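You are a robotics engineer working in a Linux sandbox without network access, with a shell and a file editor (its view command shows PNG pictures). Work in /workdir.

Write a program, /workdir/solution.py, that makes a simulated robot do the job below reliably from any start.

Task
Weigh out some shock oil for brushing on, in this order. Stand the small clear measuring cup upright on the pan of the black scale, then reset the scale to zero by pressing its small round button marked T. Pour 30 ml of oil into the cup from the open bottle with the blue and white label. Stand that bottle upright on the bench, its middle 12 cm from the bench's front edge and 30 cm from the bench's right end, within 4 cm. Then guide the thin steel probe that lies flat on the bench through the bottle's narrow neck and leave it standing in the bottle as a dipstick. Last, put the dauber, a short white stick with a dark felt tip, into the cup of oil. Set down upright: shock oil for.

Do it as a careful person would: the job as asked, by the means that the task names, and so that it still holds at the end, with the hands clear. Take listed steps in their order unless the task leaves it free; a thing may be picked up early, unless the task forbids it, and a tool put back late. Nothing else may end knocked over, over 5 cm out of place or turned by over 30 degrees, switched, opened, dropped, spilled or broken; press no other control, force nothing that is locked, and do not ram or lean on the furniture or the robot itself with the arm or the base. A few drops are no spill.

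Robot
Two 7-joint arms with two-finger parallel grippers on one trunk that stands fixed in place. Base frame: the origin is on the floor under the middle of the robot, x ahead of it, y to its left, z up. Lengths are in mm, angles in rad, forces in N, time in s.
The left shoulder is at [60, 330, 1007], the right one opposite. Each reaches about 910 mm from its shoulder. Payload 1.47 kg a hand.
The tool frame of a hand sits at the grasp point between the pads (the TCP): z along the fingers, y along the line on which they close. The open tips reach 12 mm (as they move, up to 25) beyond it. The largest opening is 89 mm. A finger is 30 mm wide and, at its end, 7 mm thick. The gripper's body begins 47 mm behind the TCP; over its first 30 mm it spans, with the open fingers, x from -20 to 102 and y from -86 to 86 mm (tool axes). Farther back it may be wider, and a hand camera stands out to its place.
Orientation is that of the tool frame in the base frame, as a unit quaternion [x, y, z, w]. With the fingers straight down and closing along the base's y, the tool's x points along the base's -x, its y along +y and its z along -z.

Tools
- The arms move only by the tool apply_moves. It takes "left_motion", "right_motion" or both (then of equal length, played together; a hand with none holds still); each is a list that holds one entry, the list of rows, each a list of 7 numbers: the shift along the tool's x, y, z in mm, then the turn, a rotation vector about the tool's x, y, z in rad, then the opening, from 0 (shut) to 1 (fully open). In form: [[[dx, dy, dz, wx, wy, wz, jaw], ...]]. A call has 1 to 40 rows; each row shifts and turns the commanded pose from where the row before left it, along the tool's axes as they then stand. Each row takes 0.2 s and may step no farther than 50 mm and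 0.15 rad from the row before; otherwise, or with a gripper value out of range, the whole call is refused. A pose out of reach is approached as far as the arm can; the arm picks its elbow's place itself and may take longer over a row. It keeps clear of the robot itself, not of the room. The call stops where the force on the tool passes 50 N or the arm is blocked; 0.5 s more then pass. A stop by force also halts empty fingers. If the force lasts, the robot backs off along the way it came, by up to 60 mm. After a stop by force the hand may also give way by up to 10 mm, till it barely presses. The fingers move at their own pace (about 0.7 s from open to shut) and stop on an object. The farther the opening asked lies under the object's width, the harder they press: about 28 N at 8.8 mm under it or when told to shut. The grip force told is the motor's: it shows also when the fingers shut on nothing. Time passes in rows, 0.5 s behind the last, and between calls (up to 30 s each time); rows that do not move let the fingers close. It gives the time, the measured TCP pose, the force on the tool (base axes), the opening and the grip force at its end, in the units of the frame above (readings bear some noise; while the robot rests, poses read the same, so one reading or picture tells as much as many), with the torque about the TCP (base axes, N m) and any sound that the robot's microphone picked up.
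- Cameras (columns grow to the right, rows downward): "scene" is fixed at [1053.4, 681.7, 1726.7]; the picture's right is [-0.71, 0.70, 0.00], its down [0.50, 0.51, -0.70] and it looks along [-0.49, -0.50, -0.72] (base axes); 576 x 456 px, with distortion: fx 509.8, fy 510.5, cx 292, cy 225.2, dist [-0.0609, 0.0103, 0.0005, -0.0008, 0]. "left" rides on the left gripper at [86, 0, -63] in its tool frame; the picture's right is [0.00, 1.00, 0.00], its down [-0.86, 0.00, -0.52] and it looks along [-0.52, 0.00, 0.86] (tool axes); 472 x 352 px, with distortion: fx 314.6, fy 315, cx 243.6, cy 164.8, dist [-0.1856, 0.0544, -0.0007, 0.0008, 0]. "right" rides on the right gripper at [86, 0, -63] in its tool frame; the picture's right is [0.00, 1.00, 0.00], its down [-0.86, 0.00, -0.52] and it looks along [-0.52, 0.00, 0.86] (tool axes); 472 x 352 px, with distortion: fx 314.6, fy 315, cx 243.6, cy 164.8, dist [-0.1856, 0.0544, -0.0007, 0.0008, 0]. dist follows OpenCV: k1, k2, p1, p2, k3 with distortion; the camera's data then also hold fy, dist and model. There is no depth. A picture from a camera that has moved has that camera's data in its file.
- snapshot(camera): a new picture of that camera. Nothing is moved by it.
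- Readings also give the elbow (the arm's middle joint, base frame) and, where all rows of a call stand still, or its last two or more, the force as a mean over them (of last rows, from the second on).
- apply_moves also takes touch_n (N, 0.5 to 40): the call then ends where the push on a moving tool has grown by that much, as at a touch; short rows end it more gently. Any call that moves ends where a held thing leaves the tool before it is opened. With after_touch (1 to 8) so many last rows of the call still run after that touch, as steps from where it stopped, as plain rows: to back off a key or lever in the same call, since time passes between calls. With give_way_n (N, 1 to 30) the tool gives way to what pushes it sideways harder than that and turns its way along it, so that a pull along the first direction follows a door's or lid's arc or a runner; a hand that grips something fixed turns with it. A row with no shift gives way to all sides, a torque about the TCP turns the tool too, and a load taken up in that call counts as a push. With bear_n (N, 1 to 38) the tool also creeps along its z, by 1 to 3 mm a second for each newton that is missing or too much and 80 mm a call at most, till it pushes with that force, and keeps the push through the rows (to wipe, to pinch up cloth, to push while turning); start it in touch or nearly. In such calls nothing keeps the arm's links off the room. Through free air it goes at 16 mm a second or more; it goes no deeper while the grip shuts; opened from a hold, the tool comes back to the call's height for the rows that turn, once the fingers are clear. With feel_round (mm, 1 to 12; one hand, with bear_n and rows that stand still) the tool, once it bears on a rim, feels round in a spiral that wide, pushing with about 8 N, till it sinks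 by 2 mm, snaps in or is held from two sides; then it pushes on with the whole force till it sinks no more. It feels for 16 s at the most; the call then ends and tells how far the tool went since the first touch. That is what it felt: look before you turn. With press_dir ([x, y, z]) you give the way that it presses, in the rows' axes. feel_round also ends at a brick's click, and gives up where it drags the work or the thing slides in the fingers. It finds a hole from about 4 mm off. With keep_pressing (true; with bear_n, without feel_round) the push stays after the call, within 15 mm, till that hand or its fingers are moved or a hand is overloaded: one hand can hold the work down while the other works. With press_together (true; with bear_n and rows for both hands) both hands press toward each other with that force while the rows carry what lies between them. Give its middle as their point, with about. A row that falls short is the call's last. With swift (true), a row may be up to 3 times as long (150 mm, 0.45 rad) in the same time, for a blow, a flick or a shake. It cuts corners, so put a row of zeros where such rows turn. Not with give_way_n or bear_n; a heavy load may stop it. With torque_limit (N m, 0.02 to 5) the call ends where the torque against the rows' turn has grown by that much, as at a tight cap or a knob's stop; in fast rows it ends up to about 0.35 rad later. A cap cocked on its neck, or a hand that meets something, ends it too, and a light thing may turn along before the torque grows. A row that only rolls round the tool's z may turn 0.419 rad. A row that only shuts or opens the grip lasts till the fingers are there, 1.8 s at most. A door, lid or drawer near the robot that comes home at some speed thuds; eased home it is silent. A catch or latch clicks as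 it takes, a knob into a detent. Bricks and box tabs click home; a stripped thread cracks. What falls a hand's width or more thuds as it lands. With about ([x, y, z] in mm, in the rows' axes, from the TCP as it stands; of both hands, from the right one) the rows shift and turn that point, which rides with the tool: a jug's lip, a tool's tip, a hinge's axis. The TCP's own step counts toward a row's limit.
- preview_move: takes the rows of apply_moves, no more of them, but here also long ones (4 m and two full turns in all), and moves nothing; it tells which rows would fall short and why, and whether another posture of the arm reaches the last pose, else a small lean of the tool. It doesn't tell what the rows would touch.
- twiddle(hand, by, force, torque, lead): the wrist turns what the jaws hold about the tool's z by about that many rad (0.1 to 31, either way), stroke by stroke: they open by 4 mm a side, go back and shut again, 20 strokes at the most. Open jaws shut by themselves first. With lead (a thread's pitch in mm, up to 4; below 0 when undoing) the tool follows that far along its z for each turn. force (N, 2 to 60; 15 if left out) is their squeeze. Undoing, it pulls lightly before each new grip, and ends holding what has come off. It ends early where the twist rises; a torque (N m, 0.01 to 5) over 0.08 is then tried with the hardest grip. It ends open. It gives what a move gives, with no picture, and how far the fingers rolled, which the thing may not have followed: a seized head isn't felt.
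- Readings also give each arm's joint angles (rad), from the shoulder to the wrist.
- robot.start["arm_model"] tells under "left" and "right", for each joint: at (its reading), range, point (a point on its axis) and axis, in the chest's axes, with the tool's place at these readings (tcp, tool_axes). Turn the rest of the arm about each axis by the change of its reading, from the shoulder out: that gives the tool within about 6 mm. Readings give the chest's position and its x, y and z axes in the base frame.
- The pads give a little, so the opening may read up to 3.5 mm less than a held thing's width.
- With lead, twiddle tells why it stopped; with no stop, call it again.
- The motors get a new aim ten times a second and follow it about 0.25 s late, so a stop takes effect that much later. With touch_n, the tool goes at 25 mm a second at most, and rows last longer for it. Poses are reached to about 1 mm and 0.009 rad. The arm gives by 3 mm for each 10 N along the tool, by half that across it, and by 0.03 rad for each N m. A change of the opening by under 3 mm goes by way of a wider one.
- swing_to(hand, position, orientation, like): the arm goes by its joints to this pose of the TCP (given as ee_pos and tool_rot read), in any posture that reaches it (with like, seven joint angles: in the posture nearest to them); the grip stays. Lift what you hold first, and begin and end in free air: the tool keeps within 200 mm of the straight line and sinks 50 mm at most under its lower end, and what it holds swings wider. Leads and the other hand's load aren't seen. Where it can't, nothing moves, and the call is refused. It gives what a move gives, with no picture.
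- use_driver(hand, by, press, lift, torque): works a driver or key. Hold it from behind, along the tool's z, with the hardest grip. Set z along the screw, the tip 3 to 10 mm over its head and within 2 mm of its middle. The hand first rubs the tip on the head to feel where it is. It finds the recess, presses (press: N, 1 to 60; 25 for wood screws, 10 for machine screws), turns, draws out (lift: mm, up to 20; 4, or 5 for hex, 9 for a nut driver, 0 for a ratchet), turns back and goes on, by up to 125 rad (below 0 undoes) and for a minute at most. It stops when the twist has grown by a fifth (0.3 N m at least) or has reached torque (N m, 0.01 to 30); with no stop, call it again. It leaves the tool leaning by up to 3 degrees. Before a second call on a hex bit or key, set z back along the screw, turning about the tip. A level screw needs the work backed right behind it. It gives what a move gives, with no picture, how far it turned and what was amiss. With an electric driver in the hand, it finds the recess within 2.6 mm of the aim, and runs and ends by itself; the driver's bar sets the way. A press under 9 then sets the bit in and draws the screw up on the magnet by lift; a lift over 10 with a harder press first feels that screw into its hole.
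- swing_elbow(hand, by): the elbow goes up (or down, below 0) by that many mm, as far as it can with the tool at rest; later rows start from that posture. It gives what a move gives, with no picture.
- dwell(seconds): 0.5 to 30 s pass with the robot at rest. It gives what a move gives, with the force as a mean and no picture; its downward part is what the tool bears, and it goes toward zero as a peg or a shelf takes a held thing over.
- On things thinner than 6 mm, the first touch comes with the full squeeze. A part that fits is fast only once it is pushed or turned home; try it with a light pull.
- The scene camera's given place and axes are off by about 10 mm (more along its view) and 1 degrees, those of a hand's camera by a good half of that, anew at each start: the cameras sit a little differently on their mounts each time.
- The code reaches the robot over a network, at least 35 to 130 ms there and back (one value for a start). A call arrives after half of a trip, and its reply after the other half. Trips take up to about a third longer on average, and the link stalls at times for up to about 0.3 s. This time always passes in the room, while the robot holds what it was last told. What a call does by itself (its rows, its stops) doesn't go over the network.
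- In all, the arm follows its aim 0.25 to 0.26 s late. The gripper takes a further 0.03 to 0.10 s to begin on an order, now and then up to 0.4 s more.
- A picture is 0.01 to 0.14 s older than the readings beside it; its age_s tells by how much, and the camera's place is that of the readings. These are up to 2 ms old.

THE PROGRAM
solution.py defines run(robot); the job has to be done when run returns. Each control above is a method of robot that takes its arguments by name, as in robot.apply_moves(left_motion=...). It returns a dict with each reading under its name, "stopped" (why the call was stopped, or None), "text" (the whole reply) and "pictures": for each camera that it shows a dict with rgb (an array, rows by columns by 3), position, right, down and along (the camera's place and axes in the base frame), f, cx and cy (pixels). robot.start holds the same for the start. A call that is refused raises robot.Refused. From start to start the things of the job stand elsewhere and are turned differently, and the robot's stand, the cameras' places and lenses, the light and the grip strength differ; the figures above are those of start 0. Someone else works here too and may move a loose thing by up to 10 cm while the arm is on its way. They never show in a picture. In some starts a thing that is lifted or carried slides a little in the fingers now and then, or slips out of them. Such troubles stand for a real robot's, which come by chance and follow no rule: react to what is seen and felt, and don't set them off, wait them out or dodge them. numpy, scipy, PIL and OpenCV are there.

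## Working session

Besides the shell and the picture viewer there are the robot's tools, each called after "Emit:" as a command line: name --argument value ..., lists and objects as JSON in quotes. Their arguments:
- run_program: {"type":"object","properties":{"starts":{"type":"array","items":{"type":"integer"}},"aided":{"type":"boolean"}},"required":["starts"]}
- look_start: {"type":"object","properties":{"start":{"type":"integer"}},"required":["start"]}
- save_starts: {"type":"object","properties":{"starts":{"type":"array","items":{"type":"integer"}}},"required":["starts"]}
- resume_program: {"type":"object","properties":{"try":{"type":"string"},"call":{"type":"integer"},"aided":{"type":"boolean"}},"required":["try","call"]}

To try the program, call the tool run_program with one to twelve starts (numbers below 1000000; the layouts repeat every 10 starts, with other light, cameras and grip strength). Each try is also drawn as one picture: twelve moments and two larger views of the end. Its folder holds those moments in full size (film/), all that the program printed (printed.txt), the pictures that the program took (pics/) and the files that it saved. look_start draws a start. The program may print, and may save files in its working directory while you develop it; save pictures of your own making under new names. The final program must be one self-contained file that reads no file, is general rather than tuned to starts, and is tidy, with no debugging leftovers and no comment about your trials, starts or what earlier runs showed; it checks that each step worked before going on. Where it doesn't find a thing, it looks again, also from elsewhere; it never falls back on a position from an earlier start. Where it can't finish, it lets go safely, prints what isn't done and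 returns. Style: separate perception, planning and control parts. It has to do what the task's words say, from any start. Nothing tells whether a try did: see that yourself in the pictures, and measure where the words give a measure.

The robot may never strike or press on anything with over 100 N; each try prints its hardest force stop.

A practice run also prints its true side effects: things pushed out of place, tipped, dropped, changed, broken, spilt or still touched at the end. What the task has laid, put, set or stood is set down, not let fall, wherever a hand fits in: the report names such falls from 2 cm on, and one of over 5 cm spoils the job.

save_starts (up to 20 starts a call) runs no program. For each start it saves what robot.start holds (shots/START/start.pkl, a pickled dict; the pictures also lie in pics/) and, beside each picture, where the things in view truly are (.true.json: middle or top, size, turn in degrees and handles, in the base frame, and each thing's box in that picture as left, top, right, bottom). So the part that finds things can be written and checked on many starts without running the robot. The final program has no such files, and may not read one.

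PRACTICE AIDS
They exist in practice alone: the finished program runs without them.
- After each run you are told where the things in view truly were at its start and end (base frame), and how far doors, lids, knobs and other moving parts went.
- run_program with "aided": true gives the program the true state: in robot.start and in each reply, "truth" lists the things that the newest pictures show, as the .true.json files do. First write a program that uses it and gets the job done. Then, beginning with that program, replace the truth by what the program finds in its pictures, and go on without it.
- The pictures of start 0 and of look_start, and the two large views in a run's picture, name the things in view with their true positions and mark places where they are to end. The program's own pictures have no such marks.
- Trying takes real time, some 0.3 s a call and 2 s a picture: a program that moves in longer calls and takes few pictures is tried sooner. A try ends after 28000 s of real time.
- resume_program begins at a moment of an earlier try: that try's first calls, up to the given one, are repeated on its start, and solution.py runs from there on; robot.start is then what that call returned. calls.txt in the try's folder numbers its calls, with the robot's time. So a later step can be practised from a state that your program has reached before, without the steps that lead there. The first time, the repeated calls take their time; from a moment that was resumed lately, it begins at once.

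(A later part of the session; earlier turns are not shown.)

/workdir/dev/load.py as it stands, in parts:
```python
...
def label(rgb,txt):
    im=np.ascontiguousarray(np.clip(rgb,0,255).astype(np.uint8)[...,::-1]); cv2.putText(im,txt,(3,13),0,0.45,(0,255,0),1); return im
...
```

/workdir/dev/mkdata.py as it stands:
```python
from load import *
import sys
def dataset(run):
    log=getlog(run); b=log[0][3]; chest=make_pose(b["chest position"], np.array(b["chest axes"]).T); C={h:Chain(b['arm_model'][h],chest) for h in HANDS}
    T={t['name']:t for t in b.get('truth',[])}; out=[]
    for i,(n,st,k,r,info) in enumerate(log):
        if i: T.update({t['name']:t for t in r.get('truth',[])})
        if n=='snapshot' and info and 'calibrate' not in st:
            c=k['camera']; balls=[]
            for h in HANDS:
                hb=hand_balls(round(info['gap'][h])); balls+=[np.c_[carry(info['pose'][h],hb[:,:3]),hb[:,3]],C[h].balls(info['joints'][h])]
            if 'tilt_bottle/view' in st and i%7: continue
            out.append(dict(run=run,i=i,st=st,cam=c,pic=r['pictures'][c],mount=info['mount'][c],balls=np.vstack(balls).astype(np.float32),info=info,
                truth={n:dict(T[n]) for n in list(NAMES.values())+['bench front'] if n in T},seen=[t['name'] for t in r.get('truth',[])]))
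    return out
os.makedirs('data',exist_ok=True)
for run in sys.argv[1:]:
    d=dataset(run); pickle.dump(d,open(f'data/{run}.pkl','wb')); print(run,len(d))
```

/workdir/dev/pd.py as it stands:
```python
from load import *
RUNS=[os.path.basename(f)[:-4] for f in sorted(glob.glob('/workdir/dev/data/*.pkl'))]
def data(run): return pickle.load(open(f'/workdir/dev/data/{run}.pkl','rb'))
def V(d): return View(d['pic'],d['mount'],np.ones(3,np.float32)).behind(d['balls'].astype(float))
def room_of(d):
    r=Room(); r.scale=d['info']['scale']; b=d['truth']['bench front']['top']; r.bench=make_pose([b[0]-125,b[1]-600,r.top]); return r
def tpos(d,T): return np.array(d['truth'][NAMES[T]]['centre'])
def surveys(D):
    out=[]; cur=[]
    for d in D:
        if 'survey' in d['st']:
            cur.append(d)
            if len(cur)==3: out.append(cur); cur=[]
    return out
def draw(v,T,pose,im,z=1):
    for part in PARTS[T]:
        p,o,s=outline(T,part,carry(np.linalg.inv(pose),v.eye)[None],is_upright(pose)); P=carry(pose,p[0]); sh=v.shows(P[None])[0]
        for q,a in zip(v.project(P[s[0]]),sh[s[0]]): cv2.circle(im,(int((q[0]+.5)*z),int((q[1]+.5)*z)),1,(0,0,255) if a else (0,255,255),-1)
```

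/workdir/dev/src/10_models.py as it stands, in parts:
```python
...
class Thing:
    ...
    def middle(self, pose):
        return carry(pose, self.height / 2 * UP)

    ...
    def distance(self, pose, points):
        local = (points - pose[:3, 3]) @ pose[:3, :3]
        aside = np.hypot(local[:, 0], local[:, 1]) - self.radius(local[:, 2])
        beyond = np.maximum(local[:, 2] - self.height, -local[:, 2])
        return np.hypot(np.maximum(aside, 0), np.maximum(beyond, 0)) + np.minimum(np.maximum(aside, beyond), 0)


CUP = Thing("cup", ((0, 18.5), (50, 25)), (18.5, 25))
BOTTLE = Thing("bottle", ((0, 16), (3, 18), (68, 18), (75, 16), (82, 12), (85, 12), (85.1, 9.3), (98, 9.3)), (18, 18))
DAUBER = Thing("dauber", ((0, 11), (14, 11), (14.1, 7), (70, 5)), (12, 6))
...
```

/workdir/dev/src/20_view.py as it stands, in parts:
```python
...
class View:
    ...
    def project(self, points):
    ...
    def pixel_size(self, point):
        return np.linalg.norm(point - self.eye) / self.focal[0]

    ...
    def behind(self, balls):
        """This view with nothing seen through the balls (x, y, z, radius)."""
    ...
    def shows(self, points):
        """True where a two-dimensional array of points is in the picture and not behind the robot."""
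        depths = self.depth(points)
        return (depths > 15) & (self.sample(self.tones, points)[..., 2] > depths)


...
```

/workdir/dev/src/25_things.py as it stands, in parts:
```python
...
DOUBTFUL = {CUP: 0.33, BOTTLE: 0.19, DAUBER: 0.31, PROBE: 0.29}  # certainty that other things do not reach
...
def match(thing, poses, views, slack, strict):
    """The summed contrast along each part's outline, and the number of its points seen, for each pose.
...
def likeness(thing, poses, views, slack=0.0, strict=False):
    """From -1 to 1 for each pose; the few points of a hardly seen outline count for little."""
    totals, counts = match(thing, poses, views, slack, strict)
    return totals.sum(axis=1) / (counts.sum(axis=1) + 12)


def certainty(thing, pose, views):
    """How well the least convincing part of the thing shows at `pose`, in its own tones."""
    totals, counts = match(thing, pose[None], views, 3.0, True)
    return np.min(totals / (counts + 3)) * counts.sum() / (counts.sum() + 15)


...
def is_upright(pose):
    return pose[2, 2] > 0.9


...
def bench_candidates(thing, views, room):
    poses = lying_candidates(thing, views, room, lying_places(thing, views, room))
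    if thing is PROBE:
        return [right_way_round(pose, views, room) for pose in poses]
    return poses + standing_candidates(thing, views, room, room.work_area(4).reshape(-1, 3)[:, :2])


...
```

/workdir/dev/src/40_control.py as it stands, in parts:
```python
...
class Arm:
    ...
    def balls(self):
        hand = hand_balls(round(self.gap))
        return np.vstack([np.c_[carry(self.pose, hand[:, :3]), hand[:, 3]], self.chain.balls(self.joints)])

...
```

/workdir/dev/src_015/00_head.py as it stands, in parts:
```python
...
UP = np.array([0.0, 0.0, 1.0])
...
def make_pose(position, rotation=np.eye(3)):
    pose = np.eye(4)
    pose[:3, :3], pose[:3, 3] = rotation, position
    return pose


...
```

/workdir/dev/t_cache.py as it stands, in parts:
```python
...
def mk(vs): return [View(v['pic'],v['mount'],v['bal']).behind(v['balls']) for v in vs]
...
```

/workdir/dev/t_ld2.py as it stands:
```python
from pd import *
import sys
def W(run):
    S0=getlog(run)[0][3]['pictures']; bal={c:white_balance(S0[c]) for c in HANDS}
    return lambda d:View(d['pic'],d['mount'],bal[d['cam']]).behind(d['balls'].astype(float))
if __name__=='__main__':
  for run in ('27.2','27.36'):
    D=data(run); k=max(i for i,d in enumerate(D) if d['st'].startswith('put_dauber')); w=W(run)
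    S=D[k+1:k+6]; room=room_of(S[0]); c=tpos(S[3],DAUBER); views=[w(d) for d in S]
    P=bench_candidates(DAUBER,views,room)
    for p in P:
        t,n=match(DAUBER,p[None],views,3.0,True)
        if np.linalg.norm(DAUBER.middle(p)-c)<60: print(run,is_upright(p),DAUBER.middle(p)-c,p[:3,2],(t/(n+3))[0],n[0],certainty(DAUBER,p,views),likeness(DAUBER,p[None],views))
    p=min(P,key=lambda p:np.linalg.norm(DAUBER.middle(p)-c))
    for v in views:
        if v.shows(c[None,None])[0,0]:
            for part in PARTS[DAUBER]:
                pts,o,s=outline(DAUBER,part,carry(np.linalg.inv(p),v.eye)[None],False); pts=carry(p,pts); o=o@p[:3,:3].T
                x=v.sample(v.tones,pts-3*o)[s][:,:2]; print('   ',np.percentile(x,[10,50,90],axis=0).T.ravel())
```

Emit:
run_program --starts '[50,51,52,53,54,55,56,57,58,59,60,61]' --aided true

```text
start 50: the program ran to its end; ended at 447 s after 283 calls; force stops 0; side effects: none; picture: runs/029_start50/film.png
truly, at the start (base frame, mm): measuring cup middle [692.0, 233.0, 885.0], turned 98.0 degrees; kitchen scale pan top [638.0, 0.0, 878.0], turned -90.0 degrees; kitchen scale tare button middle [534.0, -55.0, 879.0], slid to -0.0 (shut 0.0, open 2.0); shock oil bottle middle [581.0, 236.0, 909.0], turned -122.0 degrees; bench front top [605.0, 100.0, 860.0], turned -90.0 degrees; steel probe middle [575.0, -320.0, 863.0], turned -90.0 degrees; shock oil top [581.0, 236.0, 864.0], turned -122.0 degrees; felt dauber middle [492.0, 402.0, 895.0], turned -155.0 degrees
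truly, at the end (base frame, mm): measuring cup middle [638.0, 0.0, 903.0], turned 94.0 degrees; kitchen scale pan top [638.0, 0.0, 878.0], turned -90.0 degrees; kitchen scale tare button middle [534.0, -55.0, 879.0], slid to -0.0 (shut 0.0, open 2.0); shock oil bottle middle [596.0, -200.0, 909.0], turned -171.0 degrees; bench front top [605.0, 100.0, 860.0], turned -90.0 degrees; steel probe middle [597.0, -203.0, 938.0], turned -169.0 degrees; shock oil top [596.0, -200.0, 864.0], turned -171.0 degrees; felt dauber middle [636.0, -3.0, 917.0], turned 166.0 degrees; pinion gear middle [747.0, 389.0, 865.0], turned -40.0 degrees; pinion gear middle [763.0, 428.0, 865.0], turned -90.0 degrees; oil bottle cap middle [770.0, 330.0, 867.0], turned -90.0 degrees; steering wheel of the transmitter middle [811.0, -218.0, 1016.0], turned to -0.0 degrees (shut 0.0, open 35.0); sponge middle [770.0, -253.0, 876.0]; pinion gear middle [786.0, 378.0, 865.0], turned 10.0 degrees
truly, parts that move: kitchen scale tare button slides from 0 (shut) to 2 (open) mm: -0 at the start, -0 to 1.4 on the way, -0 at the end; steering wheel of the transmitter turns from 0 (shut) to 35 (open) degrees: -0 at the start, -0 to -0 on the way, -0 at the end; transmitter switch slides from 0 (shut) to 8 (open) mm: 0 at the start, 0 to 0 on the way, 0 at the end; battery hatch turns from 0 (shut) to 150 (open) degrees: -0 at the start, -0 to -0 on the way, -0 at the end; throttle trigger slides from 0 (shut) to 12 (open) mm: -0 at the start, -0 to -0 on the way, -0 at the end
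  [30] refused swing_to it found no way there; nothing moved
  [229] JUMP steel probe [ 0. -9.  0.] stand_probe_in_bottle/pick/tak hand 51
Done, with 29 g of oil in the cup.
t 447 calls 283

start 51: the program ran to its end; ended at 426 s after 279 calls; force stops 0; side effects: none; picture: runs/029_start51/film.png
truly, at the start (base frame, mm): measuring cup middle [724.0, 264.0, 885.0], turned 153.0 degrees; kitchen scale pan top [688.0, 50.0, 878.0], turned -90.0 degrees; kitchen scale tare button middle [584.0, -5.0, 879.0], slid to -0.0 (shut 0.0, open 2.0); shock oil bottle middle [646.0, 298.0, 909.0], turned 146.0 degrees; bench front top [655.0, 150.0, 860.0], turned -90.0 degrees; steel probe middle [625.0, -270.0, 863.0], turned -90.0 degrees; shock oil top [646.0, 298.0, 864.0], turned 146.0 degrees; felt dauber middle [603.0, 405.0, 895.0], turned 143.0 degrees
truly, at the end (base frame, mm): measuring cup middle [688.0, 50.0, 903.0], turned 120.0 degrees; kitchen scale pan top [688.0, 50.0, 878.0], turned -90.0 degrees; kitchen scale tare button middle [584.0, -5.0, 879.0], slid to -0.0 (shut 0.0, open 2.0); shock oil bottle middle [644.0, -151.0, 909.0], turned 95.0 degrees; bench front top [655.0, 150.0, 860.0], turned -90.0 degrees; steel probe middle [644.0, -148.0, 938.0], turned -158.0 degrees; shock oil top [644.0, -151.0, 864.0], turned 95.0 degrees; felt dauber middle [688.0, 49.0, 917.0], turned 111.0 degrees
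truly, parts that move: kitchen scale tare button slides from 0 (shut) to 2 (open) mm: -0 at the start, -0 to 1.4 on the way, -0 at the end; steering wheel of the transmitter turns from 0 (shut) to 35 (open) degrees: -0 at the start, -0 to -0 on the way, -0 at the end; transmitter switch slides from 0 (shut) to 8 (open) mm: 0 at the start, 0 to 0 on the way, 0 at the end; battery hatch turns from 0 (shut) to 150 (open) degrees: -0 at the start, -0 to -0 on the way, -0 at the end; throttle trigger slides from 0 (shut) to 12 (open) mm: -0 at the start, -0 to -0 on the way, -0 at the end
  [225] JUMP steel probe [ 1. -8.  0.] stand_probe_in_bottle/pick/tak hand 50
Done, with 29 g of oil in the cup.
t 426 calls 280

start 52: the program ran to its end; ended at 446 s after 279 calls; force stops 0; side effects: none; picture: runs/029_start52/film.png
truly, at the start (base frame, mm): measuring cup middle [662.0, 175.0, 885.0], turned 145.0 degrees; kitchen scale pan top [688.0, 0.0, 878.0], turned -90.0 degrees; kitchen scale tare button middle [584.0, -55.0, 879.0], slid to -0.0 (shut 0.0, open 2.0); shock oil bottle middle [783.0, 186.0, 909.0], turned 147.0 degrees; bench front top [655.0, 100.0, 860.0], turned -90.0 degrees; steel probe middle [626.0, -320.0, 863.0], turned -90.0 degrees; shock oil top [783.0, 186.0, 864.0], turned 147.0 degrees; felt dauber middle [724.0, 343.0, 895.0], turned -67.0 degrees; kitchen scale middle [670.0, 0.0, 869.0], turned -90.0 degrees
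truly, at the end (base frame, mm): measuring cup middle [686.0, 0.0, 903.0], turned 131.0 degrees; kitchen scale pan top [688.0, 0.0, 878.0], turned -90.0 degrees; kitchen scale tare button middle [584.0, -55.0, 879.0], slid to -0.0 (shut 0.0, open 2.0); shock oil bottle middle [645.0, -198.0, 909.0], turned 117.0 degrees; bench front top [655.0, 100.0, 860.0], turned -90.0 degrees; steel probe middle [646.0, -195.0, 938.0], turned -175.0 degrees; shock oil top [645.0, -198.0, 864.0], turned 117.0 degrees; felt dauber middle [684.0, -3.0, 917.0], turned -96.0 degrees
truly, parts that move: kitchen scale tare button slides from 0 (shut) to 2 (open) mm: -0 at the start, -0 to 1.4 on the way, -0 at the end; steering wheel of the transmitter turns from 0 (shut) to 35 (open) degrees: -0 at the start, -0 to -0 on the way, -0 at the end; transmitter switch slides from 0 (shut) to 8 (open) mm: 0 at the start, 0 to 0 on the way, 0 at the end; battery hatch turns from 0 (shut) to 150 (open) degrees: -0 at the start, -0 to -0 on the way, -0 at the end; throttle trigger slides from 0 (shut) to 12 (open) mm: -0 at the start, -0 to -0 on the way, -0 at the end
  [264] slide dauber 6
Done, with 28 g of oil in the cup.
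t 446 calls 280

start 53: the program ran to its end; ended at 627 s after 347 calls; force stops 0; side effects: none; picture: runs/029_start53/film.png
truly, at the start (base frame, mm): measuring cup middle [730.0, 225.0, 885.0], turned -107.0 degrees; kitchen scale pan top [638.0, 0.0, 878.0], turned -90.0 degrees; kitchen scale tare button middle [534.0, -55.0, 879.0], slid to -0.0 (shut 0.0, open 2.0); shock oil bottle middle [632.0, 245.0, 909.0], turned 54.0 degrees; bench front top [605.0, 100.0, 860.0], turned -90.0 degrees; steel probe middle [575.0, -320.0, 863.0], turned -90.0 degrees; shock oil top [632.0, 245.0, 864.0], turned 54.0 degrees; felt dauber middle [536.0, 281.0, 895.0], turned -118.0 degrees; kitchen scale middle [620.0, 0.0, 869.0], turned -90.0 degrees
truly, at the end (base frame, mm): measuring cup middle [639.0, -1.0, 903.0], turned -109.0 degrees; kitchen scale pan top [638.0, 0.0, 878.0], turned -90.0 degrees; kitchen scale tare button middle [534.0, -55.0, 879.0], slid to -0.0 (shut 0.0, open 2.0); shock oil bottle middle [600.0, -198.0, 909.0], turned 108.0 degrees; bench front top [605.0, 100.0, 860.0], turned -90.0 degrees; steel probe middle [602.0, -198.0, 938.0], turned -174.0 degrees; shock oil top [600.0, -198.0, 864.0], turned 108.0 degrees; felt dauber middle [639.0, -2.0, 917.0], turned -142.0 degrees; oil bottle cap middle [770.0, 330.0, 867.0], turned -90.0 degrees; steering wheel of the transmitter middle [811.0, -218.0, 1016.0], turned to -0.0 degrees (shut 0.0, open 35.0); sponge middle [770.0, -253.0, 876.0]; pinion gear middle [786.0, 378.0, 865.0], turned 10.0 degrees
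truly, parts that move: kitchen scale tare button slides from 0 (shut) to 2 (open) mm: -0 at the start, -0 to 1.4 on the way, -0 at the end; steering wheel of the transmitter turns from 0 (shut) to 35 (open) degrees: -0 at the start, -0 to -0 on the way, -0 at the end; transmitter switch slides from 0 (shut) to 8 (open) mm: 0 at the start, 0 to 0 on the way, 0 at the end; battery hatch turns from 0 (shut) to 150 (open) degrees: -0 at the start, -0 to -0 on the way, -0 at the end; throttle trigger slides from 0 (shut) to 12 (open) mm: -0 at the start, -0 to -0 on the way, -0 at the end
  [66] miss dauber
  [86] JUMP measuring cup [-69. -56.   0.] stand_cup_on_pan/pick/take_up/ hand 121
  [87] stand_cup_on_pan/pick/take_up/reach_for/view: Mishap: the cup is not where it was.
  [108] miss dauber
  [266] refused swing_to it found no way there; nothing moved
Done, with 28 g of oil in the cup.
t 627 calls 347

start 54: the program ran to its end; ended at 440 s after 279 calls; force stops 0; side effects: none; picture: runs/029_start54/film.png
truly, at the start (base frame, mm): measuring cup middle [603.0, 223.0, 885.0], turned 36.0 degrees; kitchen scale pan top [688.0, 50.0, 878.0], turned -90.0 degrees; kitchen scale tare button middle [584.0, -5.0, 879.0], slid to -0.0 (shut 0.0, open 2.0); shock oil bottle middle [677.0, 269.0, 909.0], turned 146.0 degrees; bench front top [655.0, 150.0, 860.0], turned -90.0 degrees; steel probe middle [625.0, -270.0, 863.0], turned -90.0 degrees; shock oil top [677.0, 269.0, 864.0], turned 146.0 degrees; felt dauber middle [568.0, 552.0, 895.0], turned -104.0 degrees; kitchen scale middle [670.0, 50.0, 869.0], turned -90.0 degrees
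truly, at the end (base frame, mm): measuring cup middle [689.0, 50.0, 903.0], turned 24.0 degrees; kitchen scale pan top [688.0, 50.0, 878.0], turned -90.0 degrees; kitchen scale tare button middle [584.0, -5.0, 879.0], slid to -0.0 (shut 0.0, open 2.0); shock oil bottle middle [648.0, -149.0, 909.0], turned 112.0 degrees; bench front top [655.0, 150.0, 860.0], turned -90.0 degrees; steel probe middle [646.0, -147.0, 938.0], turned -163.0 degrees; shock oil top [648.0, -149.0, 864.0], turned 112.0 degrees; felt dauber middle [689.0, 50.0, 917.0], turned -153.0 degrees
truly, parts that move: kitchen scale tare button slides from 0 (shut) to 2 (open) mm: -0 at the start, -0 to 1.4 on the way, -0 at the end; transmitter switch slides from 0 (shut) to 8 (open) mm: 0 at the start, 0 to 0 on the way, 0 at the end; steering wheel of the transmitter turns from 0 (shut) to 35 (open) degrees: -0 at the start, -0 to -0 on the way, -0 at the end; battery hatch turns from 0 (shut) to 150 (open) degrees: -0 at the start, -0 to -0 on the way, -0 at the end; throttle trigger slides from 0 (shut) to 12 (open) mm: -0 at the start, -0 to -0 on the way, -0 at the end
  [21] refused swing_to it found no way there; nothing moved
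Done, with 29 g of oil in the cup.
t 440 calls 279

start 55: the program ran to its end; ended at 431 s after 281 calls; force stops 0; side effects: none; picture: runs/029_start55/film.png
truly, at the start (base frame, mm): measuring cup middle [683.0, 247.0, 885.0], turned -110.0 degrees; kitchen scale pan top [688.0, 50.0, 878.0], turned -90.0 degrees; kitchen scale tare button middle [584.0, -5.0, 879.0], slid to -0.0 (shut 0.0, open 2.0); shock oil bottle middle [783.0, 237.0, 909.0], turned 174.0 degrees; bench front top [655.0, 150.0, 860.0], turned -90.0 degrees; steel probe middle [625.0, -270.0, 863.0], turned -90.0 degrees; shock oil top [783.0, 237.0, 864.0], turned 174.0 degrees; felt dauber middle [690.0, 442.0, 895.0], turned 14.0 degrees
truly, at the end (base frame, mm): measuring cup middle [687.0, 51.0, 903.0], turned -127.0 degrees; kitchen scale pan top [688.0, 50.0, 878.0], turned -90.0 degrees; kitchen scale tare button middle [584.0, -5.0, 879.0], slid to -0.0 (shut 0.0, open 2.0); shock oil bottle middle [644.0, -149.0, 909.0], turned 142.0 degrees; bench front top [655.0, 150.0, 860.0], turned -90.0 degrees; steel probe middle [645.0, -152.0, 938.0], turned 179.0 degrees; shock oil top [644.0, -149.0, 864.0], turned 142.0 degrees; felt dauber middle [685.0, 50.0, 917.0], turned -19.0 degrees
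truly, parts that move: kitchen scale tare button slides from 0 (shut) to 2 (open) mm: -0 at the start, -0 to 1.4 on the way, -0 at the end; steering wheel of the transmitter turns from 0 (shut) to 35 (open) degrees: -0 at the start, -0 to -0 on the way, -0 at the end; transmitter switch slides from 0 (shut) to 8 (open) mm: 0 at the start, 0 to 0 on the way, 0 at the end; battery hatch turns from 0 (shut) to 150 (open) degrees: -0 at the start, -0 to -0 on the way, -0 at the end; throttle trigger slides from 0 (shut) to 12 (open) mm: -0 at the start, -0 to -0 on the way, -0 at the end
  [112] slide bottle 5
Done, with 30 g of oil in the cup.
t 431 calls 282

start 56: the program ran to its end; ended at 433 s after 276 calls; force stops 0; side effects: none; picture: runs/029_start56/film.png
truly, at the start (base frame, mm): measuring cup middle [690.0, 164.0, 885.0], turned 130.0 degrees; kitchen scale pan top [738.0, 0.0, 878.0], turned -90.0 degrees; kitchen scale tare button middle [634.0, -55.0, 879.0], slid to -0.0 (shut 0.0, open 2.0); shock oil bottle middle [810.0, 238.0, 909.0], turned -121.0 degrees; bench front top [705.0, 100.0, 860.0], turned -90.0 degrees; steel probe middle [676.0, -320.0, 863.0], turned -90.0 degrees; shock oil top [810.0, 238.0, 864.0], turned -121.0 degrees; felt dauber middle [693.0, 438.0, 895.0], turned -104.0 degrees
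truly, at the end (base frame, mm): measuring cup middle [739.0, 0.0, 903.0], turned 119.0 degrees; kitchen scale pan top [738.0, 0.0, 878.0], turned -90.0 degrees; kitchen scale tare button middle [634.0, -55.0, 879.0], slid to -0.0 (shut 0.0, open 2.0); shock oil bottle middle [698.0, -200.0, 909.0], turned -151.0 degrees; bench front top [705.0, 100.0, 860.0], turned -90.0 degrees; steel probe middle [697.0, -203.0, 938.0], turned -179.0 degrees; shock oil top [698.0, -200.0, 864.0], turned -151.0 degrees; felt dauber middle [741.0, 1.0, 917.0], turned -139.0 degrees
truly, parts that move: kitchen scale tare button slides from 0 (shut) to 2 (open) mm: -0 at the start, -0 to 1.4 on the way, -0 at the end; steering wheel of the transmitter turns from 0 (shut) to 35 (open) degrees: -0 at the start, -0 to -0 on the way, -0 at the end; transmitter switch slides from 0 (shut) to 8 (open) mm: 0 at the start, 0 to 0 on the way, 0 at the end; battery hatch turns from 0 (shut) to 150 (open) degrees: -0 at the start, -0 to -0 on the way, -0 at the end; throttle trigger slides from 0 (shut) to 12 (open) mm: -0 at the start, -0 to -0 on the way, -0 at the end
Done, with 29 g of oil in the cup.
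t 433 calls 277

start 57: the program ran to its end; ended at 444 s after 287 calls; force stops 0; side effects: none; picture: runs/029_start57/film.png
truly, at the start (base frame, mm): measuring cup middle [766.0, 222.0, 885.0], turned -15.0 degrees; kitchen scale pan top [688.0, 0.0, 878.0], turned -90.0 degrees; kitchen scale tare button middle [584.0, -55.0, 879.0], slid to -0.0 (shut 0.0, open 2.0); shock oil bottle middle [696.0, 201.0, 909.0], turned -87.0 degrees; bench front top [655.0, 100.0, 860.0], turned -90.0 degrees; steel probe middle [626.0, -320.0, 863.0], turned -90.0 degrees; shock oil top [696.0, 201.0, 864.0], turned -87.0 degrees; felt dauber middle [622.0, 128.0, 895.0], turned -117.0 degrees
truly, at the end (base frame, mm): measuring cup middle [687.0, 0.0, 903.0], turned -34.0 degrees; kitchen scale pan top [688.0, 0.0, 878.0], turned -90.0 degrees; kitchen scale tare button middle [584.0, -55.0, 879.0], slid to -0.0 (shut 0.0, open 2.0); shock oil bottle middle [646.0, -199.0, 909.0], turned -88.0 degrees; bench front top [655.0, 100.0, 860.0], turned -90.0 degrees; steel probe middle [647.0, -196.0, 938.0], turned -172.0 degrees; shock oil top [646.0, -199.0, 864.0], turned -88.0 degrees; felt dauber middle [686.0, 1.0, 917.0], turned -125.0 degrees
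truly, parts that move: kitchen scale tare button slides from 0 (shut) to 2 (open) mm: -0 at the start, -0 to 1.5 on the way, -0 at the end; steering wheel of the transmitter turns from 0 (shut) to 35 (open) degrees: -0 at the start, -0 to -0 on the way, -0 at the end; transmitter switch slides from 0 (shut) to 8 (open) mm: 0 at the start, 0 to 0 on the way, 0 at the end; battery hatch turns from 0 (shut) to 150 (open) degrees: -0 at the start, -0 to -0 on the way, -0 at the end; throttle trigger slides from 0 (shut) to 12 (open) mm: -0 at the start, -0 to -0 on the way, -0 at the end
Done, with 29 g of oil in the cup.
t 444 calls 288

start 58: the program ran to its end; ended at 447 s after 281 calls; force stops 0; side effects: none; picture: runs/029_start58/film.png
truly, at the start (base frame, mm): measuring cup middle [703.0, 186.0, 885.0], turned -167.0 degrees; kitchen scale pan top [738.0, 50.0, 878.0], turned -90.0 degrees; kitchen scale tare button middle [634.0, -5.0, 879.0], slid to -0.0 (shut 0.0, open 2.0); shock oil bottle middle [821.0, 292.0, 909.0], turned -39.0 degrees; bench front top [705.0, 150.0, 860.0], turned -90.0 degrees; steel probe middle [675.0, -270.0, 863.0], turned -90.0 degrees; shock oil top [821.0, 292.0, 864.0], turned -39.0 degrees; felt dauber middle [614.0, 239.0, 895.0], turned -173.0 degrees
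truly, at the end (base frame, mm): measuring cup middle [737.0, 50.0, 903.0], turned -148.0 degrees; kitchen scale pan top [738.0, 50.0, 878.0], turned -90.0 degrees; kitchen scale tare button middle [634.0, -5.0, 879.0], slid to -0.0 (shut 0.0, open 2.0); shock oil bottle middle [697.0, -149.0, 909.0], turned -57.0 degrees; bench front top [705.0, 150.0, 860.0], turned -90.0 degrees; steel probe middle [697.0, -147.0, 938.0], turned -161.0 degrees; shock oil top [697.0, -149.0, 864.0], turned -57.0 degrees; felt dauber middle [737.0, 49.0, 917.0], turned 173.0 degrees
truly, parts that move: kitchen scale tare button slides from 0 (shut) to 2 (open) mm: -0 at the start, -0 to 1.4 on the way, -0 at the end; steering wheel of the transmitter turns from 0 (shut) to 35 (open) degrees: -0 at the start, -0 to -0 on the way, -0 at the end; transmitter switch slides from 0 (shut) to 8 (open) mm: 0 at the start, 0 to 0 on the way, 0 at the end; battery hatch turns from 0 (shut) to 150 (open) degrees: -0 at the start, -0 to -0 on the way, -0 at the end; throttle trigger slides from 0 (shut) to 12 (open) mm: -0 at the start, -0 to -0 on the way, -0 at the end
  [239] slide probe 5
Done, with 29 g of oil in the cup.
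t 447 calls 282

start 59: the program ran to its end; ended at 496 s after 301 calls; force stops 0; side effects: none; picture: runs/029_start59/film.png
truly, at the start (base frame, mm): measuring cup middle [747.0, 197.0, 885.0], turned -125.0 degrees; kitchen scale pan top [688.0, 50.0, 878.0], turned -90.0 degrees; kitchen scale tare button middle [584.0, -5.0, 879.0], slid to -0.0 (shut 0.0, open 2.0); shock oil bottle middle [676.0, 268.0, 909.0], turned 74.0 degrees; bench front top [655.0, 150.0, 860.0], turned -90.0 degrees; steel probe middle [625.0, -270.0, 863.0], turned -90.0 degrees; shock oil top [676.0, 268.0, 864.0], turned 74.0 degrees; felt dauber middle [561.0, 164.0, 895.0], turned 117.0 degrees
truly, at the end (base frame, mm): measuring cup middle [688.0, 52.0, 903.0], turned -137.0 degrees; kitchen scale pan top [688.0, 50.0, 878.0], turned -90.0 degrees; kitchen scale tare button middle [584.0, -5.0, 879.0], slid to -0.0 (shut 0.0, open 2.0); shock oil bottle middle [646.0, -148.0, 909.0], turned 38.0 degrees; bench front top [655.0, 150.0, 860.0], turned -90.0 degrees; steel probe middle [646.0, -145.0, 938.0], turned -171.0 degrees; shock oil top [646.0, -148.0, 864.0], turned 38.0 degrees; felt dauber middle [688.0, 51.0, 917.0], turned 112.0 degrees
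truly, parts that move: kitchen scale tare button slides from 0 (shut) to 2 (open) mm: -0 at the start, -0 to 1.4 on the way, -0 at the end; steering wheel of the transmitter turns from 0 (shut) to 35 (open) degrees: -0 at the start, -0 to -0 on the way, -0 at the end; transmitter switch slides from 0 (shut) to 8 (open) mm: 0 at the start, 0 to 0 on the way, 0 at the end; battery hatch turns from 0 (shut) to 150 (open) degrees: -0 at the start, -0 to -0 on the way, -0 at the end; throttle trigger slides from 0 (shut) to 12 (open) mm: -0 at the start, -0 to -0 on the way, -0 at the end
  [61] miss dauber
  [257] slide probe 5
Done, with 29 g of oil in the cup.
t 496 calls 302

start 60: the program ran to its end; ended at 448 s after 293 calls; force stops 0; side effects: none; picture: runs/029_start60/film.png
truly, at the start (base frame, mm): measuring cup middle [692.0, 233.0, 885.0], turned 99.0 degrees; kitchen scale pan top [638.0, 0.0, 878.0], turned -90.0 degrees; kitchen scale tare button middle [534.0, -55.0, 879.0], slid to -0.0 (shut 0.0, open 2.0); shock oil bottle middle [581.0, 236.0, 909.0], turned -122.0 degrees; bench front top [605.0, 100.0, 860.0], turned -90.0 degrees; steel probe middle [576.0, -320.0, 863.0], turned -90.0 degrees; shock oil top [581.0, 236.0, 864.0], turned -122.0 degrees; felt dauber middle [492.0, 402.0, 895.0], turned -155.0 degrees; kitchen scale middle [620.0, 0.0, 869.0], turned -90.0 degrees
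truly, at the end (base frame, mm): measuring cup middle [638.0, 0.0, 903.0], turned 93.0 degrees; kitchen scale pan top [638.0, 0.0, 878.0], turned -90.0 degrees; kitchen scale tare button middle [534.0, -55.0, 879.0], slid to -0.0 (shut 0.0, open 2.0); shock oil bottle middle [600.0, -200.0, 909.0], turned -171.0 degrees; bench front top [605.0, 100.0, 860.0], turned -90.0 degrees; steel probe middle [600.0, -197.0, 938.0], turned -170.0 degrees; shock oil top [600.0, -200.0, 864.0], turned -171.0 degrees; felt dauber middle [637.0, 0.0, 917.0], turned 166.0 degrees; pinion gear middle [747.0, 389.0, 865.0], turned -40.0 degrees; pinion gear middle [763.0, 428.0, 865.0], turned -90.0 degrees; oil bottle cap middle [770.0, 330.0, 867.0], turned -90.0 degrees; steering wheel of the transmitter middle [811.0, -218.0, 1016.0], turned to -0.0 degrees (shut 0.0, open 35.0); sponge middle [770.0, -253.0, 876.0]; pinion gear middle [786.0, 378.0, 865.0], turned 10.0 degrees
truly, parts that move: kitchen scale tare button slides from 0 (shut) to 2 (open) mm: -0 at the start, -0 to 1.4 on the way, -0 at the end; steering wheel of the transmitter turns from 0 (shut) to 35 (open) degrees: -0 at the start, -0 to -0 on the way, -0 at the end; transmitter switch slides from 0 (shut) to 8 (open) mm: 0 at the start, 0 to 0 on the way, 0 at the end; battery hatch turns from 0 (shut) to 150 (open) degrees: -0 at the start, -0 to -0 on the way, -0 at the end; throttle trigger slides from 0 (shut) to 12 (open) mm: -0 at the start, -0 to -0 on the way, -0 at the end
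  [250] slide probe 5
Done, with 29 g of oil in the cup.
t 448 calls 294

start 61: the program ran to its end; ended at 441 s after 286 calls; force stops 0; side effects: none; picture: runs/029_start61/film.png
truly, at the start (base frame, mm): measuring cup middle [724.0, 264.0, 885.0], turned 153.0 degrees; kitchen scale pan top [688.0, 50.0, 878.0], turned -90.0 degrees; kitchen scale tare button middle [584.0, -5.0, 879.0], slid to -0.0 (shut 0.0, open 2.0); shock oil bottle middle [646.0, 298.0, 909.0], turned 146.0 degrees; bench front top [655.0, 150.0, 860.0], turned -90.0 degrees; steel probe middle [625.0, -270.0, 863.0], turned -90.0 degrees; shock oil top [646.0, 298.0, 864.0], turned 146.0 degrees; felt dauber middle [603.0, 405.0, 895.0], turned 143.0 degrees; kitchen scale middle [670.0, 50.0, 869.0], turned -90.0 degrees
truly, at the end (base frame, mm): measuring cup middle [689.0, 50.0, 903.0], turned 119.0 degrees; kitchen scale pan top [688.0, 50.0, 878.0], turned -90.0 degrees; kitchen scale tare button middle [584.0, -5.0, 879.0], slid to -0.0 (shut 0.0, open 2.0); shock oil bottle middle [647.0, -151.0, 909.0], turned 95.0 degrees; bench front top [655.0, 150.0, 860.0], turned -90.0 degrees; steel probe middle [650.0, -151.0, 938.0], turned -162.0 degrees; shock oil top [647.0, -151.0, 864.0], turned 95.0 degrees; felt dauber middle [689.0, 49.0, 917.0], turned 111.0 degrees
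truly, parts that move: kitchen scale tare button slides from 0 (shut) to 2 (open) mm: -0 at the start, -0 to 1.4 on the way, -0 at the end; steering wheel of the transmitter turns from 0 (shut) to 35 (open) degrees: -0 at the start, -0 to -0 on the way, -0 at the end; transmitter switch slides from 0 (shut) to 8 (open) mm: 0 at the start, 0 to 0 on the way, 0 at the end; battery hatch turns from 0 (shut) to 150 (open) degrees: -0 at the start, -0 to -0 on the way, -0 at the end; throttle trigger slides from 0 (shut) to 12 (open) mm: -0 at the start, -0 to -0 on the way, -0 at the end
  [242] slide probe 5
Done, with 29 g of oil in the cup.
t 441 calls 287
```

```bash
cd /workdir/dev; export OMP_NUM_THREADS=1 OPENBLAS_NUM_THREADS=1; python mkdata.py 29.53 29.59 28.49 28.41 29.50 29.57 >/dev/null; cat > t_dm.py <<'EOF'
from t_ld2 import *
ims=[]
for run,k in (('29.53',0),('29.59',0),('26.108',0),('28.49',0)):
    D=data(run); w=W(run); S=D[k:k+8]; room=room_of(S[0]); c=tpos(S[3],DAUBER)
    for n in (4,8):
        views=[w(d) for d in S[:n]]
        for T in (BOTTLE,CUP): views=[v.behind(T.balls(make_pose(tpos(S[3],T)-T.height/2*UP))) for v in views]
        P=bench_candidates(DAUBER,views,room); out=[]
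        for p in P:
            t,m=match(DAUBER,p[None],views,3.0,True); out.append((certainty(DAUBER,p,views),np.linalg.norm(DAUBER.middle(p)-c),is_upright(p),(t/(m+3))[0],m[0]))
        out.sort(key=lambda e:-e[0]); print(run,n,[f'{a:.2f}@{b:.0f}{"s" if u else "l"} {x} {m}' for a,b,u,x,m in out[:3]])
    for d in S:
        v=w(d); q=v.project(c)
        if v.shows(c[None,None])[0,0]:
            r=int(70/v.pixel_size(c)); M=np.float32([[100/r,0,100-q[0]*100/r],[0,100/r,100-q[1]*100/r]])
            ims.append(label(cv2.warpAffine(v.rgb,M,(200,200),flags=cv2.INTER_CUBIC),f"{run} {d['i']} {v.pixel_size(c):.2f}"))
n=7
cv2.imwrite('/workdir/tmp/m.png',np.vstack([np.hstack((ims+[np.zeros_like(ims[0])]*n)[i:i+n]) for i in range(0,len(ims),n)]))
EOF
python t_dm.py
```

```text
29.53 4 ['0.29@1s [0.34 0.43] [40. 56.]', '0.28@376s [0.41 0.34] [40. 35.]', '0.23@387s [0.28 0.33] [40. 33.]']
29.53 8 ['0.36@0s [0.39 0.38] [100. 119.]', '0.31@375s [0.36 0.37] [60. 49.]', '0.21@385s [0.24 0.33] [60. 44.]']
29.59 4 ['0.30@1s [0.36 0.61] [26. 43.]', '0.24@512s [0.33 0.29] [40. 35.]', '0.15@37l [0.33 0.18] [28. 42.]']
29.59 8 ['0.41@1s [0.45 0.61] [74. 91.]', '0.19@514s [0.21 0.31] [62. 47.]', '0.16@37l [0.35 0.17] [74. 90.]']
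26.108 4 ['0.28@0s [0.52 0.33] [44. 48.]', '0.26@338l [0.31 0.35] [40. 48.]', '0.23@310l [0.27 0.34] [40. 48.]']
26.108 8 ['0.30@0s [0.55 0.33] [84. 86.]', '0.27@36l [0.42 0.29] [80. 96.]', '0.25@311l [0.27 0.32] [80. 96.]']
28.49 4 ['0.27@1s [0.32 0.51] [32. 47.]', '0.16@513s [0.2  0.26] [40. 35.]', '0.13@38l [0.27 0.16] [32. 48.]']
28.49 8 ['0.40@0s [0.43 0.48] [ 92. 104.]', '0.18@510s [0.21 0.3 ] [69. 49.]', '0.14@499s [0.23 0.15] [75. 59.]']
```

View /workdir/tmp/m.png

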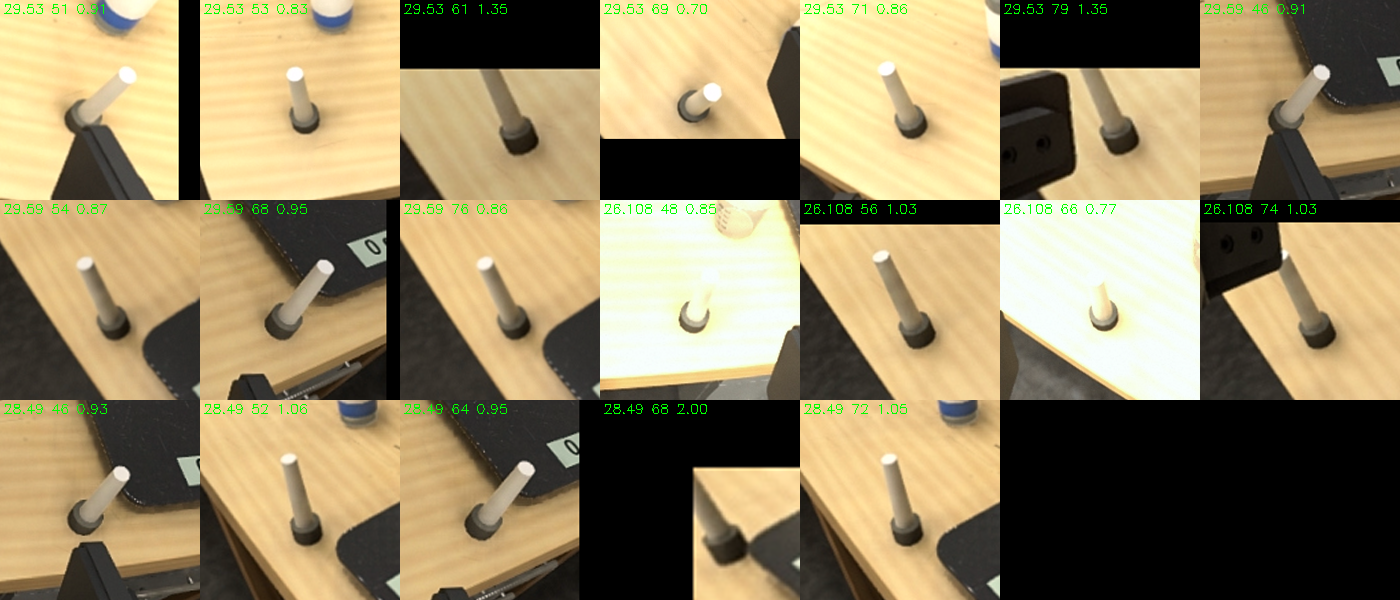

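```bash
cd /workdir/dev; export OMP_NUM_THREADS=1 OPENBLAS_NUM_THREADS=1; cat t_cache.py t_cert.py; cat > t_dm2.py <<'EOF'
from t_ld2 import *
ims=[]
for run,k in (('29.53',0),('29.59',0),('26.108',0)):
    D=data(run); w=W(run); S=D[k:k+8]; room=room_of(S[0]); c=tpos(S[3],DAUBER)
    views=[w(d) for d in S]
    for T in (BOTTLE,CUP): views=[v.behind(T.balls(make_pose(tpos(S[3],T)-T.height/2*UP))) for v in views]
    P=bench_candidates(DAUBER,views[:4],room); print(run,[(round(certainty(DAUBER,p,views[:4]),2),round(likeness(DAUBER,p[None],views[:4])[0],2),round(np.linalg.norm(DAUBER.middle(p)-c))) for p in P])
    P=sorted([p for p in P if np.linalg.norm(DAUBER.middle(p)-c)>50],key=lambda p:-certainty(DAUBER,p,views[:4]))
    for p in P[:2]:
      c=DAUBER.middle(p)
      for d,v in zip(S,views):
        q=v.project(c)
        if v.shows(c[None,None])[0,0]:
            im=cv2.resize(np.clip(v.rgb,0,255).astype(np.uint8)[...,::-1],None,fx=3,fy=3,interpolation=cv2.INTER_CUBIC); draw(v,DAUBER,p,im,3)
            M=np.float32([[1,0,100-q[0]*3],[0,1,100-q[1]*3]])
            ims.append(label(cv2.warpAffine(im,M,(200,200))[...,::-1],f"{run} {d['i']} {c[:2].round()}"))
n=7
cv2.imwrite('/workdir/tmp/m.png',np.vstack([np.hstack((ims+[np.zeros_like(ims[0])]*n)[i:i+n]) for i in range(0,len(ims),n)]))
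EOF
python t_dm2.py
```

```text
from t_all import *
from t_s2 import sets
from multiprocessing import Pool
def views_of(run,mode,k):
    S=sets(run)[k]; cal=list(shots(run,'calibrate'))
    level={c:np.mean([np.percentile(p['rgb'][...,2],85) for i,st,cc,p,info,_ in cal if cc==c][:6]) for c in HANDS}
    pic=lambda p,c:{**p,'rgb':degrade(p['rgb'],'none' if mode[-1] in 'LR' and mode[-1]!=c[0].upper() else mode.rstrip('LR'),level[c])}
    S0=getlog(run)[0][3]['pictures']; bal={c:white_balance(pic(S0[c],c)) for c in HANDS}
    return S,[dict(pic=pic(d['pic'],d['cam']),mount=d['mount'],bal=bal[d['cam']],balls=d['balls'].astype(float)) for d in S]
def mk(vs): return [View(v['pic'],v['mount'],v['bal']).behind(v['balls']) for v in vs]
def one(a):
    run,mode,k=a.split(':'); S,vs=views_of(run,mode,int(k)); views=mk(vs); room=room_of(S[0]); out={}; found={}
    for T in THINGS:
        tp=tpos(S[-1],T); tilt=S[-1]['truth'][NAMES[T]]['tilt']
        poses=[p for p in bench_candidates(T,views,room) if all(o.distance(q,T.middle(p)[None])>0 for o,q in found.items())]
        good=[p for p in poses if np.linalg.norm(T.middle(p)-tp)<7 and is_upright(p)==(tilt<25 and T is not PROBE)]
        out[T.name]=dict(poses=poses,tp=tp,up=tilt<25 and T is not PROBE,found={o.name:q for o,q in found.items()},pan=room.on_scale(tp))
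        if good or tilt<25: found[T]=good[0] if good else make_pose(tp-T.height/2*UP); views=[v.behind(T.balls(found[T])) for v in views]
    pickle.dump((vs,out),open(f'/workdir/tmp/cache/{a}.pkl','wb'))
if __name__=='__main__':
    os.makedirs('/workdir/tmp/cache',exist_ok=True)
    with Pool(2) as P: P.map(one,sys.argv[1:],chunksize=1)
from t_cache import *
for a in sys.argv[1:]:
    import t_cache,t_all,pd,load,inspect
    src=open('src/25_things.py').read(); i=src.index('def match('); j=src.index('def refine(')
    x,y=a.split('=>'); src=SRC if 'SRC' in globals() else src[i:j]; assert x in src; SRC=src.replace(x,y); exec(SRC,load.__dict__); certainty=load.certainty
def ev(f):
    vs,out=pickle.load(open(f,'rb')); V0=mk(vs); res={}
    for nm,o in out.items():
        T=TH[nm]; views=V0
        if o['pan']: continue
        for n,q in o['found'].items(): views=[v.behind(TH[n].balls(q)) for v in views]
        far=[p for p in o['poses'] if T.distance(p,o['tp'][None])[0]>25]
        p=surest(T,views,o['poses'],DOUBTFUL[T]*0.88); p=surest(T,views,o['poses'],-1) if p is None else p; ok=np.linalg.norm(T.middle(p)-o['tp'])<7 and is_upright(p)==o['up']
        res[nm]=(certainty(T,p,views),ok,max([certainty(T,q,views) for q in far]+[0]))
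    return os.path.basename(f)[:-4],res
with Pool(2) as P: R=P.map(ev,sorted(glob.glob('/workdir/tmp/cache/*.pkl')))
for nm in ('bottle','cup','dauber','probe'):
    X=[(k,*r[nm]) for k,r in R if nm in r]
    print(nm,'med',round(np.median([x[1] for x in X if x[2]]),2),'LOW',*[f'{x[0]}={x[1]:.2f}' for x in sorted([x for x in X if x[2]],key=lambda x:x[1])[:5]],'\n    FALSE',*[f'{x[0]}={x[3]:.2f}' for x in sorted(X,key=lambda x:-x[3])[:4]],'WRONG',*[f'{x[0]}={x[1]:.2f}' for x in X if not x[2]])
29.53 [(np.float64(0.06), np.float64(0.27), 271), (np.float64(0.03), np.float64(0.32), 254), (np.float64(-0.04), np.float64(0.27), 567), (np.float64(0.05), np.float64(0.18), 599), (np.float64(0.29), np.float64(0.41), 1), (np.float64(0.28), np.float64(0.3), 376), (np.float64(0.23), np.float64(0.27), 387), (np.float64(0.19), np.float64(0.25), 360), (np.float64(0.17), np.float64(0.24), 350), (np.float64(0.11), np.float64(0.25), 338)]
29.59 [(np.float64(0.15), np.float64(0.23), 37), (np.float64(0.09), np.float64(0.18), 433), (np.float64(0.06), np.float64(0.22), 438), (np.float64(0.09), np.float64(0.22), 254), (np.float64(0.3), np.float64(0.43), 1), (np.float64(0.24), np.float64(0.28), 512), (np.float64(0.14), np.float64(0.25), 498), (np.float64(0.09), np.float64(0.24), 489), (np.float64(0.09), np.float64(0.24), 477), (np.float64(-0.04), np.float64(0.23), 430)]
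26.108 [(np.float64(0.26), np.float64(0.2), 338), (np.float64(0.14), np.float64(0.31), 306), (np.float64(0.23), np.float64(0.16), 342), (np.float64(0.23), np.float64(0.22), 310), (np.float64(0.28), np.float64(0.36), 0), (np.float64(0.19), np.float64(0.28), 456), (np.float64(0.2), np.float64(0.26), 429), (np.float64(0.19), np.float64(0.25), 442), (np.float64(0.13), np.float64(0.27), 546), (np.float64(0.21), np.float64(0.18), 319)]
```

View /workdir/tmp/m.png

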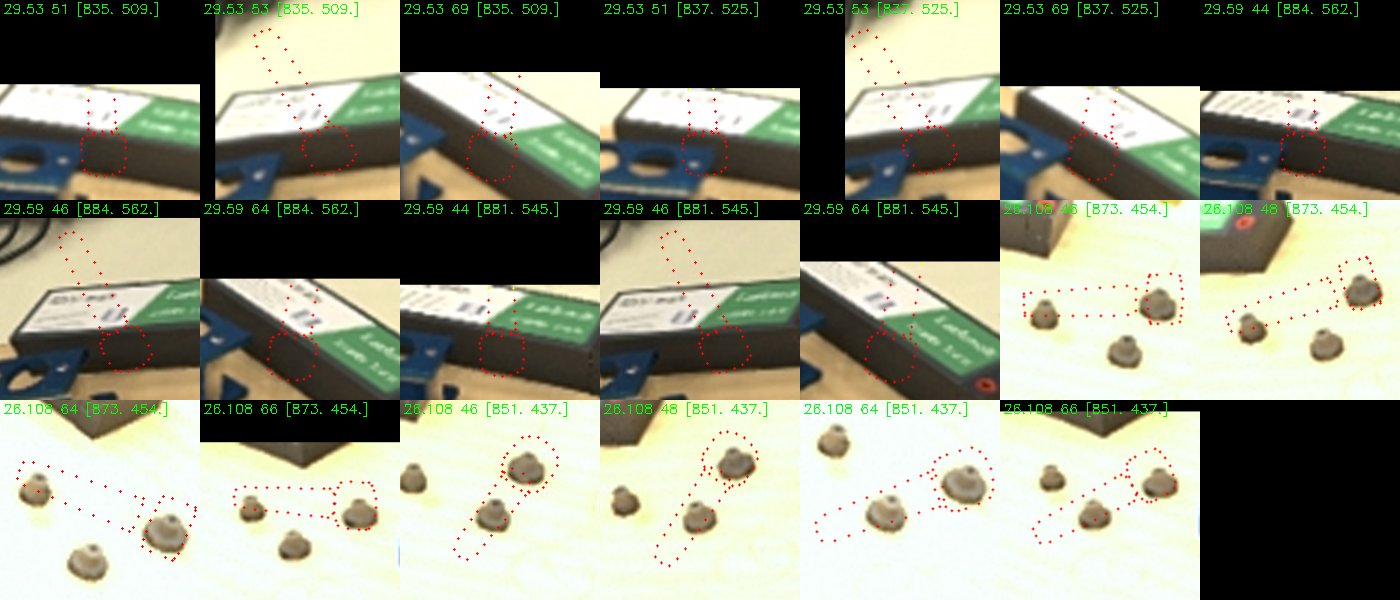

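```bash
cd /workdir/dev; export OMP_NUM_THREADS=1 OPENBLAS_NUM_THREADS=1; ls /workdir/tmp/cache | tr '\n' ' '; cat t_s2.py | head -14
```

```text
12.16:none:0.pkl 12.4:none:0.pkl 12.5:none:0.pkl 12.7:none:0.pkl 14.6:none:0.pkl 14.9:none:0.pkl 15.12:none:1.pkl 17.1:none:0.pkl 17.3:none:0.pkl 18.0:none:1.pkl 19.0:none:0.pkl 19.2:none:0.pkl 19.2:none:1.pkl 19.2:none:2.pkl 20.18:blur:0.pkl 20.18:bright:0.pkl 20.18:burntL:0.pkl 20.18:none:0.pkl 20.19:blur:0.pkl 20.19:bright:0.pkl 20.19:burntL:0.pkl 20.19:none:0.pkl 20.20:blur:0.pkl 20.20:bright:0.pkl 20.20:burntL:0.pkl 20.20:none:0.pkl 20.21:blur:0.pkl 20.21:bright:0.pkl 20.21:burntL:0.pkl 20.21:none:0.pkl 20.22:burntR:0.pkl 20.22:grain:0.pkl 20.22:none:0.pkl 20.27:none:0.pkl from pd import *
import sys
def sets(run):
    out=[]; prev=''
    for d in data(run):
        if d['st'].startswith('survey/'):
            if d['st']=='survey/look/view' and (not out or sum(e['st']=='survey/look/view' for e in out[-1])==3): out.append([])
            out[-1].append(d)
    return out
def report(T,cand,views,room,tp):
    F=sorted([(certainty(T,p,views),p) for p in cand(T,views,room)],key=lambda e:-e[0])
    out=[]
    for r,p in F[:3]:
        e=np.linalg.norm(carry(p,T.height/2*UP)[:2]-tp[:2]); tt,cc=match(T,p[None],views,2.0,True)
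```

```bash
cd /workdir/dev; export OMP_NUM_THREADS=1 OPENBLAS_NUM_THREADS=1; time python t_cache.py 29.53:none:0 29.53:bright:0 29.53:burntL:0 29.59:none:0 29.59:bright:0 26.108:none:0 26.135:none:0 26.128:none:0 26.158:none:0 26.14:none:0 28.49:none:0 29.50:none:0 29.57:none:0 29.57:bright:0 26.27:none:0 27.2:none:3 27.36:none:1 27.36:none:4 27.34:none:3 27.33:none:1 2>&1 | tail -5; cat > t_cert2.py <<'EOF'
from t_cache import *
def ev(f):
    vs,out=pickle.load(open(f,'rb')); V0=mk(vs); res=[]
    for nm,o in out.items():
        T=TH[nm]; views=V0
        if o['pan']: continue
        for n,q in o['found'].items(): views=[v.behind(TH[n].balls(q)) for v in views]
        for p in o['poses']:
            far=T.distance(p,o['tp'][None])[0]>25; ok=np.linalg.norm(T.middle(p)-o['tp'])<7 and is_upright(p)==o['up']
            if far or ok: res.append((nm,os.path.basename(f)[:-4],ok,certainty(T,p,views),likeness(T,p[None],views)[0],is_upright(p)))
    return res
if __name__=='__main__':
    with Pool(2) as P: R=sum(P.map(ev,sorted(glob.glob('/workdir/tmp/cache/*.pkl'))),[])
    pickle.dump(R,open('/workdir/tmp/cl.pkl','wb'))
    im=np.full((400,1600,3),255,np.uint8)
    for k,nm in enumerate(('bottle','cup','dauber','probe')):
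        for g in range(8): cv2.line(im,(400*k+g*50,0),(400*k+g*50,400),(220,220,220)); cv2.line(im,(400*k,399-g*50),(400*k+400,399-g*50),(220,220,220))
        cv2.line(im,(400*k+int(DOUBTFUL[TH[nm]]*500),0),(400*k+int(DOUBTFUL[TH[nm]]*500),400),(255,0,0)); cv2.putText(im,nm,(400*k+5,15),0,0.5,(0,0,0))
        for n,f,ok,c,l,u in R:
            if n==nm and c>0: cv2.circle(im,(400*k+int(c*500),399-int(l*500)),3,(0,160,0) if ok else (0,0,255),-1 if u else 1)
    cv2.imwrite('/workdir/tmp/m.png',im)
EOF
python t_cert2.py
```

```text
real	5m6.830s
user	9m43.635s
sys	0m13.881s
```

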